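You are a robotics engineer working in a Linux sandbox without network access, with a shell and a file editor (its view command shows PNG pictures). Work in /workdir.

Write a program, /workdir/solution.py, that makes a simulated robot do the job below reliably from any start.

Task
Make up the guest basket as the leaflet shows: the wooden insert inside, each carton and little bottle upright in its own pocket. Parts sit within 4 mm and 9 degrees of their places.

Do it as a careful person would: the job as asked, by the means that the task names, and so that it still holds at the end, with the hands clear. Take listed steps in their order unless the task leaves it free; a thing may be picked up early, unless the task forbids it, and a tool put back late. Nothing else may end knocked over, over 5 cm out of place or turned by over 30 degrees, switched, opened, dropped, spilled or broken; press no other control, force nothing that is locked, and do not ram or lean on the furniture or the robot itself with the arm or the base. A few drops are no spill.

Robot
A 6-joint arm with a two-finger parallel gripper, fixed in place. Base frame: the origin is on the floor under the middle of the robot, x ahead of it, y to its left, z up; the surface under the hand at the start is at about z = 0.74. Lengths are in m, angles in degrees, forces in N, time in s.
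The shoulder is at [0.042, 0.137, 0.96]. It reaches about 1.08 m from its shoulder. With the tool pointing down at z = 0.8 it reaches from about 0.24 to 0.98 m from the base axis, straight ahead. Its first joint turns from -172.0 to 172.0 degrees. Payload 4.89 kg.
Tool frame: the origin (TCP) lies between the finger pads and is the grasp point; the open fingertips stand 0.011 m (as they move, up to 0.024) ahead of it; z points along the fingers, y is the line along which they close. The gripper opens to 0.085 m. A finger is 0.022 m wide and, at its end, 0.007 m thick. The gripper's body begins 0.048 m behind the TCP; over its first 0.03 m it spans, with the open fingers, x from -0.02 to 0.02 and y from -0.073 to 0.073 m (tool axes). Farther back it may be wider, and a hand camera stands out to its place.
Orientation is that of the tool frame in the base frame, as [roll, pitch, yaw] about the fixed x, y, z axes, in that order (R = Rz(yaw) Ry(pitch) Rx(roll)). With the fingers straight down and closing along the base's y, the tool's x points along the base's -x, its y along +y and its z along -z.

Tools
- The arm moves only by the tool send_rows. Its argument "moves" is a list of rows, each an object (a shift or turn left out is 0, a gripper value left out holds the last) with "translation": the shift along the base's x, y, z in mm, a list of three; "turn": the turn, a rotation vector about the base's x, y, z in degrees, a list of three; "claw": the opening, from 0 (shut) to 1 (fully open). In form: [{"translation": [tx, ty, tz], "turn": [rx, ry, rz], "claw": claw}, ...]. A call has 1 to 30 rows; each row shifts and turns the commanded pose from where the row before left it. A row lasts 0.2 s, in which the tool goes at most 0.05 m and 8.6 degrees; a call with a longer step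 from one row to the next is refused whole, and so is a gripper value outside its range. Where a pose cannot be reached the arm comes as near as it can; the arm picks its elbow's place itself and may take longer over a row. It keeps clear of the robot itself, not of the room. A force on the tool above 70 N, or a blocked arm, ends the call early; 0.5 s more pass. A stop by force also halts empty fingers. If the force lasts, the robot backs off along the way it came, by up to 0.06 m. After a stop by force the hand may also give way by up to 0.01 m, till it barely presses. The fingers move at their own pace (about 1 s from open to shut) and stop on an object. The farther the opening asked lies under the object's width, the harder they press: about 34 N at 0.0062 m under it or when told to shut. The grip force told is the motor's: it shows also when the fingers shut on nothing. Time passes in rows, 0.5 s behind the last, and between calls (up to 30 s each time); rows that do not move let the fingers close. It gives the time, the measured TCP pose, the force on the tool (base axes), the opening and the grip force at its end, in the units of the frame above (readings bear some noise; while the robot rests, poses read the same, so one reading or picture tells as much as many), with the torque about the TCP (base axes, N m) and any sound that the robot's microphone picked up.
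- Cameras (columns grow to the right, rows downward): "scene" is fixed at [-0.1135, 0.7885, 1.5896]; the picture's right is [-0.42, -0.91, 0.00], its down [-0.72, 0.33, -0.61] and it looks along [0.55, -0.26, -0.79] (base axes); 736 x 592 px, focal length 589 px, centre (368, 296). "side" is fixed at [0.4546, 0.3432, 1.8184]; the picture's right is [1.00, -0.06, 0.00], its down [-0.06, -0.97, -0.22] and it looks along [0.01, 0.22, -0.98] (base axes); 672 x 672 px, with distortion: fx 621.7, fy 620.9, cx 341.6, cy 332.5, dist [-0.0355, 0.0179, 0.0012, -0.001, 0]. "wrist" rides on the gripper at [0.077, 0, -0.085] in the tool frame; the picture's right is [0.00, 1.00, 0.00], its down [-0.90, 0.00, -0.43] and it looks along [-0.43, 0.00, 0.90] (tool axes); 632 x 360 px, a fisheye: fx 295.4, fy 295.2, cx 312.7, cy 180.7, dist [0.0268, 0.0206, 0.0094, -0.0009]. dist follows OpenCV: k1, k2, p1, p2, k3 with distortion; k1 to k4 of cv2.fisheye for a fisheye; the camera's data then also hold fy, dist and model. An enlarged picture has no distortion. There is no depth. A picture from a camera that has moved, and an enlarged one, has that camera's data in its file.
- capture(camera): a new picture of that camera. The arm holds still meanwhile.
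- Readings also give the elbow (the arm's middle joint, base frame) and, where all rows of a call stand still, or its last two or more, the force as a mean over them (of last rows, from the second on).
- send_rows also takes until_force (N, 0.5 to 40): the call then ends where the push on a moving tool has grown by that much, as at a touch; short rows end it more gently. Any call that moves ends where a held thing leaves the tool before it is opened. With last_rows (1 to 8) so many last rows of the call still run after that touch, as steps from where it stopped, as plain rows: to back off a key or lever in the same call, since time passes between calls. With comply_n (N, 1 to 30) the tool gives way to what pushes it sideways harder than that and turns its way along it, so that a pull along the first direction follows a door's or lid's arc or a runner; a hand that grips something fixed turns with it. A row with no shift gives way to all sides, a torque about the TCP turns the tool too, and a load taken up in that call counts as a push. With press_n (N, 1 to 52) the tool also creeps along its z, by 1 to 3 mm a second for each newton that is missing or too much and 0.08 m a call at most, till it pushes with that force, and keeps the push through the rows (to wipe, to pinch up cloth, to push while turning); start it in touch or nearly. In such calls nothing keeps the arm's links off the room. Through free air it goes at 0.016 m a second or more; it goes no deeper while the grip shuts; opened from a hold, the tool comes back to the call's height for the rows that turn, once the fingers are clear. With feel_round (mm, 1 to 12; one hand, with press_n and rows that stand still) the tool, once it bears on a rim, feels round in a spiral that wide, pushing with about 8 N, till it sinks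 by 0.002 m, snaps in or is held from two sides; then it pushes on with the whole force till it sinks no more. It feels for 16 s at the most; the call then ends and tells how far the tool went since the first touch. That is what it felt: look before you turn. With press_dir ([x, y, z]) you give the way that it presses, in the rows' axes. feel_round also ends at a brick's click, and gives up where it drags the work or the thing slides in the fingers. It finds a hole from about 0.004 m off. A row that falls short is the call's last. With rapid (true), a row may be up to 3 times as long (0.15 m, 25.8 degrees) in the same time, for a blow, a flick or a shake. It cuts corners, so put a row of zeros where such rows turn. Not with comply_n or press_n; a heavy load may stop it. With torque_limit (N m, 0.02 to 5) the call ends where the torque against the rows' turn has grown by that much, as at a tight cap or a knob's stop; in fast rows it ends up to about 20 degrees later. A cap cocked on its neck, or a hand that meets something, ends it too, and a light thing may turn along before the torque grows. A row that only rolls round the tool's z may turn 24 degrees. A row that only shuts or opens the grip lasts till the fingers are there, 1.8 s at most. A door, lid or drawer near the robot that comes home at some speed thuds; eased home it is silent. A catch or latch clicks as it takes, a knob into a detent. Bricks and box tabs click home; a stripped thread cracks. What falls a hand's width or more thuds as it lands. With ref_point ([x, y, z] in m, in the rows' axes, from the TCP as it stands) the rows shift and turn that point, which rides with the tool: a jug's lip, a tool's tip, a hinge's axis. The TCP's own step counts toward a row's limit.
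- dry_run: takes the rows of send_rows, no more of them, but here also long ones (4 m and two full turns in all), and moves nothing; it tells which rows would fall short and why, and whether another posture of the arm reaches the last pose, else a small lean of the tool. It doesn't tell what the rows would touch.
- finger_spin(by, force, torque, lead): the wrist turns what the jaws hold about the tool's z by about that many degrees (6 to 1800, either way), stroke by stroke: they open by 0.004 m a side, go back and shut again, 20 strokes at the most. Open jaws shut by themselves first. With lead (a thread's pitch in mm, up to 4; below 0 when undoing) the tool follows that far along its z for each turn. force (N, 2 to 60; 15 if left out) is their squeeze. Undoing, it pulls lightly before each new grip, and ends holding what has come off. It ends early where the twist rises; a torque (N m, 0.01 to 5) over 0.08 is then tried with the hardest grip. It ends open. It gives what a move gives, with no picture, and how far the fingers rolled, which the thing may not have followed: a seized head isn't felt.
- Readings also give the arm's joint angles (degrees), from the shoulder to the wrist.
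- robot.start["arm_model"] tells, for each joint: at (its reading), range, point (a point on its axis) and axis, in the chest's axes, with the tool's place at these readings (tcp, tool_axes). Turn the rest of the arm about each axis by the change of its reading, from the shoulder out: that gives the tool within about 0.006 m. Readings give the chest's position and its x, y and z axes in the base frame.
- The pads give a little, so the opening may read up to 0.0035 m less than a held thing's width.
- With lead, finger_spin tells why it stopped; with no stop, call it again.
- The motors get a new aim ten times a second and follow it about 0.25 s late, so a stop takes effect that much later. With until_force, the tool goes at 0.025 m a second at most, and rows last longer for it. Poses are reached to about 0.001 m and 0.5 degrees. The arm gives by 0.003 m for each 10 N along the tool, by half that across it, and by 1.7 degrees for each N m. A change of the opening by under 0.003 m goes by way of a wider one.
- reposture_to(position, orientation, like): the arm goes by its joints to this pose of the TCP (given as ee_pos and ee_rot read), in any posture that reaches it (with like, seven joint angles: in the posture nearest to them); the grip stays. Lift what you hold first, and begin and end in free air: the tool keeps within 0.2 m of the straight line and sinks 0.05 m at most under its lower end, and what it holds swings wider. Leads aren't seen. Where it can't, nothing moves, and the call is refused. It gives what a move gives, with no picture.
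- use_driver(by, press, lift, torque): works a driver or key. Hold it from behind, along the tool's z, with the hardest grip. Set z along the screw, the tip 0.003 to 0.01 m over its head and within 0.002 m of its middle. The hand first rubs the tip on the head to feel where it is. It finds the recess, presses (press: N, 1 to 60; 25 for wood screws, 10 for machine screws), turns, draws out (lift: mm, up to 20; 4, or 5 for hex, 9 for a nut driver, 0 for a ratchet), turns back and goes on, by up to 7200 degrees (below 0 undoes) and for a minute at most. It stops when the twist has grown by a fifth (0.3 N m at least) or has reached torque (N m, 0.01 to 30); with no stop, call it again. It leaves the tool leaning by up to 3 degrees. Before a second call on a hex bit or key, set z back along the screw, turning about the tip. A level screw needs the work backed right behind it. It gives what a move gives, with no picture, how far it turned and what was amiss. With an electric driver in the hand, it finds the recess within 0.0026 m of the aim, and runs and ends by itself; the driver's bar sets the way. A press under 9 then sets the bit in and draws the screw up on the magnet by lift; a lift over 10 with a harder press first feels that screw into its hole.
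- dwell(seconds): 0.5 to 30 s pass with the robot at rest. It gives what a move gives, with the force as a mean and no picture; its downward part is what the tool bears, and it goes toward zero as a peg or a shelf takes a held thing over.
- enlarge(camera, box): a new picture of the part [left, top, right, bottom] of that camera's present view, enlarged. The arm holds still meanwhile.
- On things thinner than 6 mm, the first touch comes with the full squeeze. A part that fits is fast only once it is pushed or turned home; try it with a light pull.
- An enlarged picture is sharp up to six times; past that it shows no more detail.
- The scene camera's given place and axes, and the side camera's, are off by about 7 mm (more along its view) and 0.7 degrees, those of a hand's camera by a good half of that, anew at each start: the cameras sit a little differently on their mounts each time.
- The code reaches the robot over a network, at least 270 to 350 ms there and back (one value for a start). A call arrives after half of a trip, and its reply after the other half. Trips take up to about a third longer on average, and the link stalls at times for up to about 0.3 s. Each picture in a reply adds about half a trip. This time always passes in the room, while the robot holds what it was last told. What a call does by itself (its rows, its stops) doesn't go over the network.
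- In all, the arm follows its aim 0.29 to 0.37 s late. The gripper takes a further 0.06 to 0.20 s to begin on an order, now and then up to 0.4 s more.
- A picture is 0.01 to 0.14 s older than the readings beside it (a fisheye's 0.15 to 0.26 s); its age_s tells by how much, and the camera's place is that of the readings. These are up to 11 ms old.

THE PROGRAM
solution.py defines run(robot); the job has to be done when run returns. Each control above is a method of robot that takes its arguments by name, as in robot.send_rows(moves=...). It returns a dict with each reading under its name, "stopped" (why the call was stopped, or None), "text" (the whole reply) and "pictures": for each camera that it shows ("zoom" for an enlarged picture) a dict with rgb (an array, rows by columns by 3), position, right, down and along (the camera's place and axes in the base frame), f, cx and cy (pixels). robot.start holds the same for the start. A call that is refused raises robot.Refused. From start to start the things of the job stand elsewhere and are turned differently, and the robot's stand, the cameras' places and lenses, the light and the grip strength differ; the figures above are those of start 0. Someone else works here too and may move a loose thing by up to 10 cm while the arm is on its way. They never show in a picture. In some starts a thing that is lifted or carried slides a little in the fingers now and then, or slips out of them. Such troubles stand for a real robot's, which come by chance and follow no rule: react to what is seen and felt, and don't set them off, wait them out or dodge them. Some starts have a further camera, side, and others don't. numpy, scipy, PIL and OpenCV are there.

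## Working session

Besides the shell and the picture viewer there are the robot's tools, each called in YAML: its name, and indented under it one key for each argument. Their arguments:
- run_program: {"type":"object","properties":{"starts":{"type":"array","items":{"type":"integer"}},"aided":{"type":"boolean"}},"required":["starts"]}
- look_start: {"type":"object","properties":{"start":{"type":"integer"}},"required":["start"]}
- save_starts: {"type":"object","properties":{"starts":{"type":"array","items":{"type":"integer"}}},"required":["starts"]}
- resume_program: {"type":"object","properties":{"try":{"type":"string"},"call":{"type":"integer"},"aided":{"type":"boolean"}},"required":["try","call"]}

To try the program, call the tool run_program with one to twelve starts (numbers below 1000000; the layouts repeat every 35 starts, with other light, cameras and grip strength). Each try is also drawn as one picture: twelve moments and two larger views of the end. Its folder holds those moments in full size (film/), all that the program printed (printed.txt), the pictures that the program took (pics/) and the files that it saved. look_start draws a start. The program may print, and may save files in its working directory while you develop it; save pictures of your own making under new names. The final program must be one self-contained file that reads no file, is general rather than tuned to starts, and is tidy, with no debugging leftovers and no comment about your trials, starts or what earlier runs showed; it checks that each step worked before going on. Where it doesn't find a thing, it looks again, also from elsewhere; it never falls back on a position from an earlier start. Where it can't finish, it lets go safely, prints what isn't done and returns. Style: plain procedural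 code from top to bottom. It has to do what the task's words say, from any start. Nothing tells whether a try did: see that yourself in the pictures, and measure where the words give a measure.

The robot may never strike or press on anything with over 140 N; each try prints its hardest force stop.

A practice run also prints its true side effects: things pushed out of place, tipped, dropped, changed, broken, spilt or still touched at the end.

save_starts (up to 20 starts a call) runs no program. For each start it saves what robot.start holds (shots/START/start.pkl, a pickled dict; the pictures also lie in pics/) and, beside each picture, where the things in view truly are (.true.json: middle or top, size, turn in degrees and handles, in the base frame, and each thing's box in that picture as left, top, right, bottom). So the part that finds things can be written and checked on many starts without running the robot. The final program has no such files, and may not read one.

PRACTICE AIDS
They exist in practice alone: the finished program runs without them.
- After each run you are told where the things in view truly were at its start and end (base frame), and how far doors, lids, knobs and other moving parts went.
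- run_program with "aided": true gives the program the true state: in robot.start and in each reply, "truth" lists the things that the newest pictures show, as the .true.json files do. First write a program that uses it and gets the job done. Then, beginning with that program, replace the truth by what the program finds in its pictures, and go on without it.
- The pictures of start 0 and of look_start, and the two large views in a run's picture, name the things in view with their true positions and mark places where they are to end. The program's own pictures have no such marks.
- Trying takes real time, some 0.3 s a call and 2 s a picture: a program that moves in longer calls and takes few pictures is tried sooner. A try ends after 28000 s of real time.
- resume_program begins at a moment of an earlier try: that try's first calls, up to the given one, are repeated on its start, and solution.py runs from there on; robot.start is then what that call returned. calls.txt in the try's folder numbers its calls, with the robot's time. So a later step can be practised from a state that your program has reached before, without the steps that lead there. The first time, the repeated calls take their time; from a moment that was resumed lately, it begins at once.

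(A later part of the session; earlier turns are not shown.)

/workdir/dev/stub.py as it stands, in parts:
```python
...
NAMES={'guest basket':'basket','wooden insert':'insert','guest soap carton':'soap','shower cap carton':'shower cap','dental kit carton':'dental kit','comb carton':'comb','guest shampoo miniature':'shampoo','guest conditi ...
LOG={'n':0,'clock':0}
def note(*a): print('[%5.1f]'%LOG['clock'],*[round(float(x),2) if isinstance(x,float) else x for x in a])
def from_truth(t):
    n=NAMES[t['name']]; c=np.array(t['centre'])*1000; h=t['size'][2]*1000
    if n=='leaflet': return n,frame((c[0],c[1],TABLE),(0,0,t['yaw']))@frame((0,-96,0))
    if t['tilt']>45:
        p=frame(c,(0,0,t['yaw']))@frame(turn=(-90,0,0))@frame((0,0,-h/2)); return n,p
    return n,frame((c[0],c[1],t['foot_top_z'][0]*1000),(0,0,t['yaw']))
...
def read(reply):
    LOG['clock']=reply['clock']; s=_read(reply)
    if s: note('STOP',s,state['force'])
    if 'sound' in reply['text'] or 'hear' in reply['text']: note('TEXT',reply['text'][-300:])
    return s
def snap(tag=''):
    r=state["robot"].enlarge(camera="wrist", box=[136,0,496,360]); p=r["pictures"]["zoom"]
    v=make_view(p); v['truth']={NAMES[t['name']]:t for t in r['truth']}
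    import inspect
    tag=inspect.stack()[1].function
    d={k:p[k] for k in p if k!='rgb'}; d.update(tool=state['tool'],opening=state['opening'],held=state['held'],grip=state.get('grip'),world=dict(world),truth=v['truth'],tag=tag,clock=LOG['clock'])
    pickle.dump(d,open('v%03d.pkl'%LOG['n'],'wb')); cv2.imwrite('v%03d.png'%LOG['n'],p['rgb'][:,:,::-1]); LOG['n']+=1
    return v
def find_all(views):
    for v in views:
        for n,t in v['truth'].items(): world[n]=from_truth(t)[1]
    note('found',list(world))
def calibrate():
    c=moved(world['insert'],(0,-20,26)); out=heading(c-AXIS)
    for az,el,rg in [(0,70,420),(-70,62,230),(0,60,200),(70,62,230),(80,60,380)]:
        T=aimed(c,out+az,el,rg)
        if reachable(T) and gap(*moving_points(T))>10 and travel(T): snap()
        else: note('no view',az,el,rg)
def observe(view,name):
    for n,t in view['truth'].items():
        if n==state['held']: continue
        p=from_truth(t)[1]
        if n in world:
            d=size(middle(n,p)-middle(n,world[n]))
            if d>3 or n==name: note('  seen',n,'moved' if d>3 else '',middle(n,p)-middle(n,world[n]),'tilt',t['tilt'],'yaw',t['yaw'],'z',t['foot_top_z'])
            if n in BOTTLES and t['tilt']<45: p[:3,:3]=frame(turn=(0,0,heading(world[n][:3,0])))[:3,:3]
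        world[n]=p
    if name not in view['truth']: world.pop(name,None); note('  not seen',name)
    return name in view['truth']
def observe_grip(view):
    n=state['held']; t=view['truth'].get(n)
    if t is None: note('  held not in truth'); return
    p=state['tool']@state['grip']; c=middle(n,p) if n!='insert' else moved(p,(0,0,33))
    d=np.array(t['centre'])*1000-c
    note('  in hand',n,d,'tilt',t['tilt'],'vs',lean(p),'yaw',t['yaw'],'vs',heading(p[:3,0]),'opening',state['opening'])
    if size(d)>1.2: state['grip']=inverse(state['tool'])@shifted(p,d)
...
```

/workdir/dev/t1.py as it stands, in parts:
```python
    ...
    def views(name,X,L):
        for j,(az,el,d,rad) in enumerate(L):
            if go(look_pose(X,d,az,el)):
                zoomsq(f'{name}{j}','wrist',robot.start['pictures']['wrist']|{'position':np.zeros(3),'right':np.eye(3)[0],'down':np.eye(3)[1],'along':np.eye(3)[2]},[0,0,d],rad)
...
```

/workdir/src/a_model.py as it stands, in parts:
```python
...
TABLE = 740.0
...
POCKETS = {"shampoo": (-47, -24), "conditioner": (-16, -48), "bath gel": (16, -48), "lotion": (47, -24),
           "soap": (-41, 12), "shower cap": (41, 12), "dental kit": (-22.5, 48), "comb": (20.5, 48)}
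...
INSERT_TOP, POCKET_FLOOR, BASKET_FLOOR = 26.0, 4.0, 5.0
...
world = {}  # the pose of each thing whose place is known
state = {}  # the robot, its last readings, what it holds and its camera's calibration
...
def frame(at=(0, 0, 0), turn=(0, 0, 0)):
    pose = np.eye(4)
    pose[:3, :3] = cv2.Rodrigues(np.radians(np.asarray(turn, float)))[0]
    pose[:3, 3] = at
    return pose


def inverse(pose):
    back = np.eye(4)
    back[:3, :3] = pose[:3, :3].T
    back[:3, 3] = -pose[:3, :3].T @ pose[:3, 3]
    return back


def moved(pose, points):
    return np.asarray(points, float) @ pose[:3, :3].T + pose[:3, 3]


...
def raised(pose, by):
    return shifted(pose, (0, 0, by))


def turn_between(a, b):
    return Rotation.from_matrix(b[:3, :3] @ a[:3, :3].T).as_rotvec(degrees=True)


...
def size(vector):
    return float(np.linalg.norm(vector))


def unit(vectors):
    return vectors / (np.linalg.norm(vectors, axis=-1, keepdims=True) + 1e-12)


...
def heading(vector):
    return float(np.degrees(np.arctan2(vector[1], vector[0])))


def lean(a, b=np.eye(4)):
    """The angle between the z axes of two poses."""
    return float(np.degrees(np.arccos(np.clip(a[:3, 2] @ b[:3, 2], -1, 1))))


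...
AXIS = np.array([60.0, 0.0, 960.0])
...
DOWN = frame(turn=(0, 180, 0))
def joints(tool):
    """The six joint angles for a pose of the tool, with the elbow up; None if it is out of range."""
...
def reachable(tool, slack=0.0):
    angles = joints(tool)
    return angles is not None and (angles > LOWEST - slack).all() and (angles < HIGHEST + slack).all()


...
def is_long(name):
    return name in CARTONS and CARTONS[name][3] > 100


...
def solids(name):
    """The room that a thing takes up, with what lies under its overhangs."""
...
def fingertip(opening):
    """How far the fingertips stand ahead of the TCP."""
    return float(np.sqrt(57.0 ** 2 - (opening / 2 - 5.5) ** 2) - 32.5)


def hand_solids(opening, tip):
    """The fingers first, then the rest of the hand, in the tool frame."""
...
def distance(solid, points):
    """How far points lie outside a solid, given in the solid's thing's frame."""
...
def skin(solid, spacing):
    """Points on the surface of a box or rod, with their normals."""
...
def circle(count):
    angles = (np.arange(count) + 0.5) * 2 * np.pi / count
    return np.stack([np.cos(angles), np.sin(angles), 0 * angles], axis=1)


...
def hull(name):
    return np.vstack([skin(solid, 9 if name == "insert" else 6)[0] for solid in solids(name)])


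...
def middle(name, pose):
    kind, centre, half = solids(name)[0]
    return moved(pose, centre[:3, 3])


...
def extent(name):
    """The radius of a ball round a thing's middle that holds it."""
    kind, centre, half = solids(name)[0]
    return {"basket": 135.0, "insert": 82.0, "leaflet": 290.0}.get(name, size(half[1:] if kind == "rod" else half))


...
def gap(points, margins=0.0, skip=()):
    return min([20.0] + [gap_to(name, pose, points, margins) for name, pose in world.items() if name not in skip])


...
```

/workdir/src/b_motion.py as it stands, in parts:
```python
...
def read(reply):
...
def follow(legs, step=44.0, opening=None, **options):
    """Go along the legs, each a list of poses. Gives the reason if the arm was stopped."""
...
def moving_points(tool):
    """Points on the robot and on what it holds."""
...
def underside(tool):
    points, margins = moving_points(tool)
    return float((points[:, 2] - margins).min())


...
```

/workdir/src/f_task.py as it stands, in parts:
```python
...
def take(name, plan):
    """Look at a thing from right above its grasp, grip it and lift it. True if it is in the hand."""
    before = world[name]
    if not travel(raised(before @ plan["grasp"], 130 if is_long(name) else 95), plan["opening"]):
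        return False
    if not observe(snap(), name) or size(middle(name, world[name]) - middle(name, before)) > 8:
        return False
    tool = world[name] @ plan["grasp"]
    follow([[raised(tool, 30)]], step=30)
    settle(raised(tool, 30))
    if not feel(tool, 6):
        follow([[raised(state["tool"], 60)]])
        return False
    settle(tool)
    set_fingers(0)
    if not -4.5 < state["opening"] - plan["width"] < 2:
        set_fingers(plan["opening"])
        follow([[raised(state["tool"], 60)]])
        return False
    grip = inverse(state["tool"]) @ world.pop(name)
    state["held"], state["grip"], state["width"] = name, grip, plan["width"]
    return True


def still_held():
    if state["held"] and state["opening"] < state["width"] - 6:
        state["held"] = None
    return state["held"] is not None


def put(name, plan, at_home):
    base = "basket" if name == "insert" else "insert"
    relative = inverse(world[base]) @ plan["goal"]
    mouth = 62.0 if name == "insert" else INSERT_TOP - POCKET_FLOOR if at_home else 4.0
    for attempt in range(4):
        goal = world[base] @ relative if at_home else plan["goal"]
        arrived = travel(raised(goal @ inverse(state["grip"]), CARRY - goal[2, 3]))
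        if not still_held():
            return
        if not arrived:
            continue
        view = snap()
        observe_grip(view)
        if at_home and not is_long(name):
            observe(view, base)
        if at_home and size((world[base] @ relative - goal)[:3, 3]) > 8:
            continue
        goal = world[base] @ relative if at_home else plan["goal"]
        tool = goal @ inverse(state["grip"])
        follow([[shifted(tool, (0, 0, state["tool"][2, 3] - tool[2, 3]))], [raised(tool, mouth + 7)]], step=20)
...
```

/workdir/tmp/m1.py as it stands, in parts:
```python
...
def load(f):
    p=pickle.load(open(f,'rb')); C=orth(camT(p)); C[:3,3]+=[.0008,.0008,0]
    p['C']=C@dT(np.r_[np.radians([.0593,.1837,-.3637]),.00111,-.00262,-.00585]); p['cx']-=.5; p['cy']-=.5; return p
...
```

View /workdir/tmp/a.jpg

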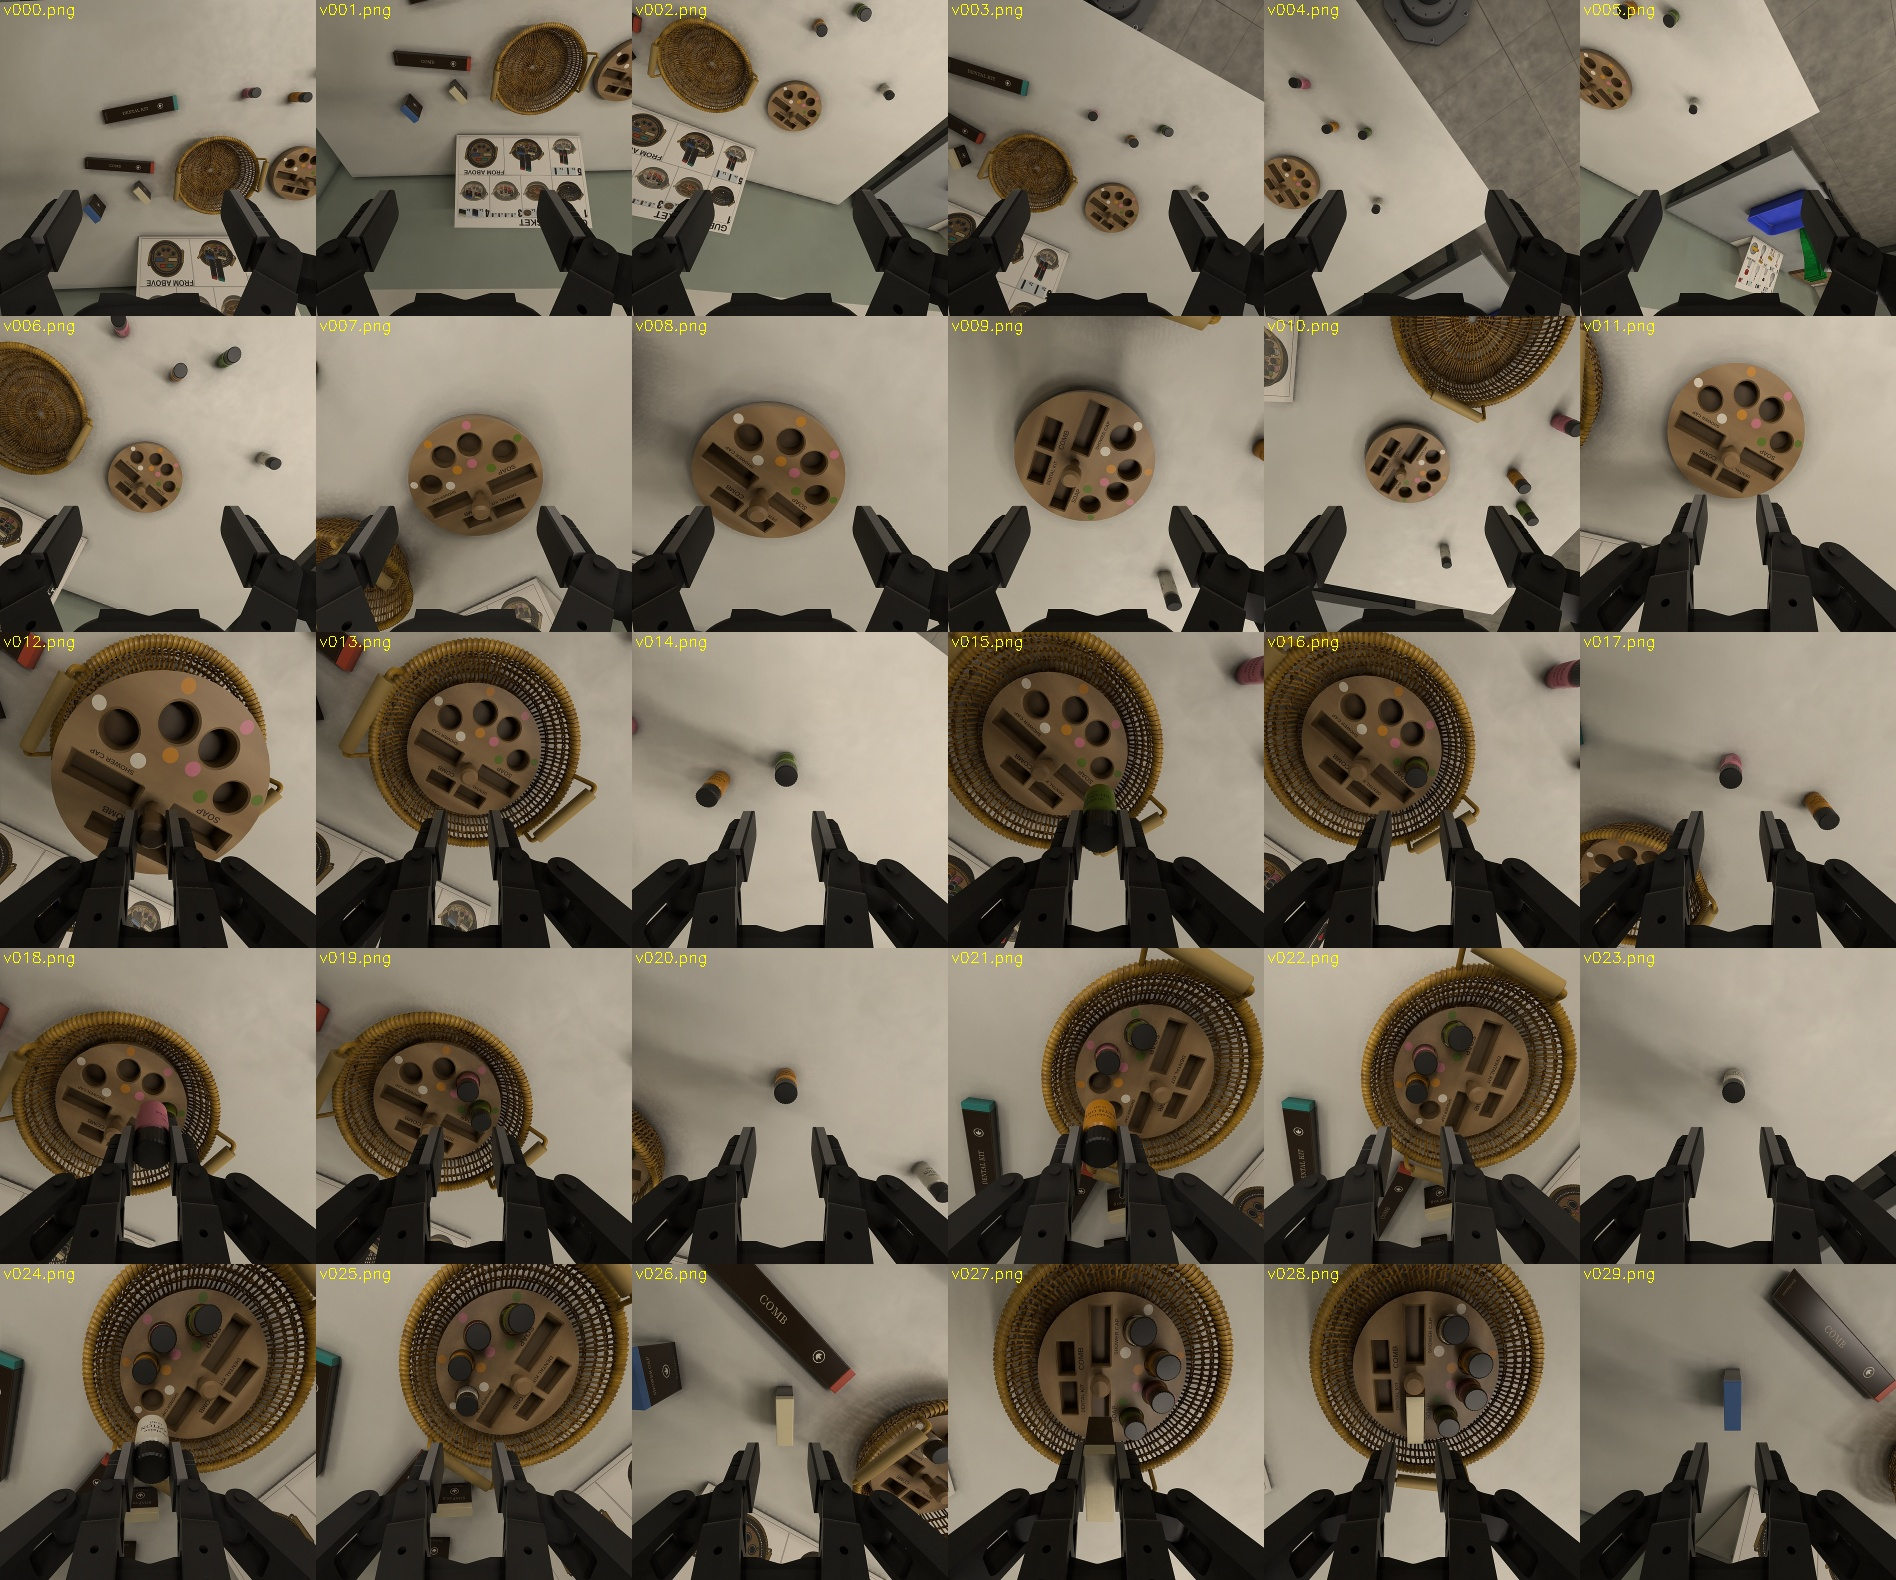

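```bash
cd /workdir; cat > src/c_camera.py <<'E'


# ---------------------------------------------------------------- the hand's camera

MOUNT = frame((77, 0, -84.5), (0, -25.5, 0)) @ frame(turn=(0, 0, 90))  # as built; calibrate() improves on it


def snap(zoom=1):
    """An undistorted picture of the middle of the hand camera's view."""
    rows, columns = state["robot"].start["pictures"]["wrist"]["rgb"].shape[:2]
    half = rows // (2 * zoom)
    box = [columns // 2 - half, rows // 2 - half, columns // 2 + half, rows // 2 + half]
    return make_view(state["robot"].enlarge(camera="wrist", box=box)["pictures"]["zoom"])


def make_view(picture):
    if "mount" not in state:
        axes = np.stack([picture["right"], picture["down"], picture["along"]], axis=1)
        state["mount"] = MOUNT.copy()
        state["mount"][:3, :3] = Rotation.from_matrix(state["tool"][:3, :3].T @ axes).as_matrix()
    view = {"tool": state["tool"], "f": picture["f"], "centre": np.array([picture["cx"], picture["cy"]]) - 0.5,
            "rgb": picture["rgb"], "held": state["held"]}
    view["clear"] = clear_of_hand(view)
    return view


def camera(view):
    return view["tool"] @ state["mount"]


def project(view, points):
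    local = moved(inverse(camera(view)), points)
    return local[..., :2] / np.maximum(local[..., 2:], 5.0) * view["f"] + view["centre"]


def clear_of_hand(view):
    """The part of a picture that the hand doesn't cover."""
    mask = np.ones(view["rgb"].shape[:2], np.uint8)
    for solid in hand_solids(state["opening"], fingertip(state["opening"]))[:11]:
        points = skin(solid, 8)[0]
        points = points[moved(inverse(state["mount"]), points)[:, 2] > 20]
        pixels = project(view, moved(view["tool"], points))
        cv2.fillConvexPoly(mask, cv2.convexHull(np.round(pixels).astype(np.int32)), 0)
    mask[[0, -1]] = mask[:, [0, -1]] = 0
    return cv2.erode(mask, np.ones((7, 7), np.uint8))


def lookup(image, pixels):
    rows, columns = image.shape[:2]
    spots = np.round(pixels).astype(int)
    return image[np.clip(spots[..., 1], 0, rows - 1), np.clip(spots[..., 0], 0, columns - 1)]


def in_sight(view, points, skip=()):
    """Which points lie in the picture with nothing known in front of them."""
    seen = lookup(view["clear"], project(view, points)) > 0
    things = dict(world, **({view["held"]: view["tool"] @ state["grip"]} if view["held"] else {}))
    ways = unit(camera(view)[:3, 3] - points)
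    for name, pose in things.items():
        passing = np.linalg.norm(np.cross(middle(name, pose) - points, ways), axis=1) < extent(name)
        tested = np.flatnonzero(seen & passing)
        if name in skip or not len(tested):
            continue
        rays = points[tested, None] + ways[tested, None] * np.arange(2, 260, 5.0)[:, None]
        local = moved(inverse(pose), rays.reshape(-1, 3))
        depth = np.min([distance(solid, local) for solid in solids(name)], axis=0)
        seen[tested] = depth.reshape(len(tested), -1).min(axis=1) > -0.3
    return seen


def aimed(point, azimuth, elevation, range_, aside=0.0):
    """The tool's pose that has the camera look at a point, from the given direction and range."""
    eye = frame(point, (0, 0, azimuth)) @ frame(turn=(0, elevation - 90, 0)) @ frame((0, 0, range_))
    return eye @ DOWN @ frame(turn=(0, 0, 90)) @ frame(turn=(0, aside, 0)) @ inverse(MOUNT)


def look(points, range_, zoom=1, avoid=()):
    """A picture from a near, clear place that shows most of these points, unlike the views to avoid."""
    centre, now = points.mean(axis=0), joints(state["tool"])
    trial = {"tool": state["tool"], "f": 110.0 * zoom, "centre": np.array([75.0, 75.0]),
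             "rgb": np.zeros((150, 150)), "held": state["held"]}
    trial["clear"] = clear_of_hand(trial)
    options = []
    for azimuth in heading(centre - AXIS) + np.arange(-150, 151, 30):
        for elevation in (82, 68, 54):
            for aside in (-20, 0, 20) if state["held"] else (0,):
                tool = aimed(centre, azimuth, elevation, range_, aside)
                if not reachable(tool) or underside(tool) < TABLE + 25 or gap(*moving_points(tool)) < 15:
                    continue
                alike = sum(max(0, 1 - size(turn_between(tool, view["tool"])) / 70) for view in avoid)
                hidden = 1 - in_sight(dict(trial, tool=tool), points).mean()
                effort = np.abs(joints(tool) - now).max() / 400 + abs(joints(tool)[5]) / 900
                options.append((2 * hidden + alike + effort + abs(elevation - 68) / 200, len(options), tool))
    for _, _, tool in sorted(options)[:8]:
        if travel(tool):
            return snap(zoom)
    return None
E
python3 - <<'E'
s=open('/workdir/src/f_task.py').read()
s=s.replace('''    for attempt in range(4):
        goal = world''','''    for attempt in range(4):
        if at_home and is_long(name):
            view = look(insert_marks(), 330)
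            if not still_held():
                return
            if view:
                observe(view, base)
        goal = world''')
s=s.replace('''    observe(snap(), name)


def deliver''','''    view = look(moved(world[name], hull(name)[::9]), 430) if is_long(name) and at_home else snap()
    observe(view, name)


def insert_marks():
    return moved(world["insert"], [(x, y, INSERT_TOP) for x in (-65, -25, -9, 9, 25, 65) for y in (-33, -13)] +
                 [(-23, -69, INSERT_TOP), (23, -69, INSERT_TOP)])


def deliver''')
s=s.replace('''    follow([[raised(state["tool"], 60)]])
E''','')
s=s[:s.rindex('    follow([[raised(state["tool"], 60)]])')]+'''    tops = np.array([moved(world[n], (0, 0, 2 * solids(n)[0][2][2])) for n in POCKETS if n in world])
    first = look(tops, 430)
    look(tops, 430, avoid=[first])
'''
open('/workdir/src/f_task.py','w').write(s)
s=open('/workdir/dev/stub.py').read()
s=s.replace('''def snap(tag=''):
    r=state["robot"].enlarge(camera="wrist", box=[136,0,496,360])''','''def snap(zoom=1):
    h=180//zoom
    r=state["robot"].enlarge(camera="wrist", box=[316-h,180-h,316+h,180+h])''')
s=s.replace("tag=inspect.stack()[1].function","tag=inspect.stack()[1].function\n    if tag=='look': tag+='_'+inspect.stack()[2].function")
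s=s.replace('''    if s: note('STOP',s,state['force'])
''','''    if s and 'as was asked' not in s: note('STOP',s,state['force'])
    for t in reply.get('truth') or []:
        n=NAMES[t['name']]; c=np.array(t['centre'])*1000
        if n==state.get('held'):
            rel=moved(inverse(state['tool']),c); old=LOG.get('rel')
            if old is not None and old[0]==n and size(rel-old[1])>1.8: note('!! SLID',n,rel-old[1],'tilt',t['tilt'],'vs',lean(state['tool']@state['grip']),'opening',state['opening'])
            LOG['rel']=(n,rel); LOG.pop(n,None)
        else:
            if n in LOG and size(c-LOG[n])>2.5: note('!! MOVED',n,c-LOG[n],'tilt',t['tilt'],'hand at',state['tool'][:3,3]-LOG[n])
            LOG[n]=c
    if not state.get('held'): LOG.pop('rel',None)
''')
s=s.replace("if d>3 or n==name: note(","if d>3: note(")
s=s.replace("    note('  in hand'","    if size(d)>1.6 or abs(t['tilt']-lean(p))>1.2: note('  in hand'")
s=s.replace('''    c=moved(world['insert'],(0,-20,26)); out=heading(c-AXIS)
    for az,el,rg in [(0,70,420),(-70,62,230),(0,60,200),(70,62,230),(80,60,380)]:
        T=aimed(c,out+az,el,rg)
        if reachable(T) and gap(*moving_points(T))>10 and travel(T): snap()
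        else: note('no view',az,el,rg)
''','''    views=[]
    for rg in (400,200,200,200,330):
        v=look(insert_marks(),rg,avoid=views)
        if v: views.append(v); observe(v,'insert')
        else: note('no view',rg)
''')
s=s.replace("    note('found',list(world))","""    if 'leaflet' not in world:
        for t in state['robot'].start['truth']:
            if t['name']=='leaflet': world['leaflet']=from_truth(t)[1]
    note('found',len(world),'leaflet' in world)""")
open('/workdir/dev/stub.py','w').write(s)
E
cat src/a_model.py src/b_motion.py src/c_camera.py src/d_plan.py src/f_task.py dev/stub.py > solution.py
cat > tmp/masktest.py <<'E'
exec(open('solution.py').read())
import glob
ims=[]
for k in (0,11,12,15,27,33):
    d=pickle.load(open('runs/010_start1/v%03d.pkl'%k,'rb')); d['rgb']=cv2.imread('runs/010_start1/v%03d.png'%k)[:,:,::-1]
    state.update(tool=d['tool'],opening=d['opening'],held=d['held'],grip=d['grip']); world.clear(); world.update(d['world'])
    v=make_view(d); print(d['f'],d['cx'],d['tag'],d['opening'])
    im=d['rgb'][:,:,::-1].copy(); im=(255*(im/255.)**.6).astype(np.uint8); im[v['clear']==0,2]=140; ims.append(im)
print(state['mount'],MOUNT)
cv2.imwrite('tmp/a.jpg',np.vstack([np.hstack(ims[:3]),np.hstack(ims[3:])]))
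state['robot']=None
def travel(t): print(joints(t)); return True
def snap(z): return {}
t0=time.time(); look(moved(world['insert'],circle(12)*60+(0,0,26)),330); print(time.time()-t0)
E
python3 tmp/masktest.py
```

```text
402.1 308.5 survey 85.1
402.1 308.5 take 32.5
402.1 308.5 put 18.9
402.1 308.5 put 23.2
402.1 308.5 put 17.9
402.1 308.5 put 36.2
[[ -0.   -0.9  -0.4  77. ]
 [  1.   -0.   -0.    0. ]
 [  0.   -0.4   0.9 -84.5]
 [  0.    0.    0.    1. ]] [[  0.   -0.9  -0.4  77. ]
 [  1.    0.    0.    0. ]
 [  0.   -0.4   0.9 -84.5]
 [  0.    0.    0.    1. ]]
[ 41.   31.7  68.6  84.1  80.7 -54.2]
0.2894463539123535
```

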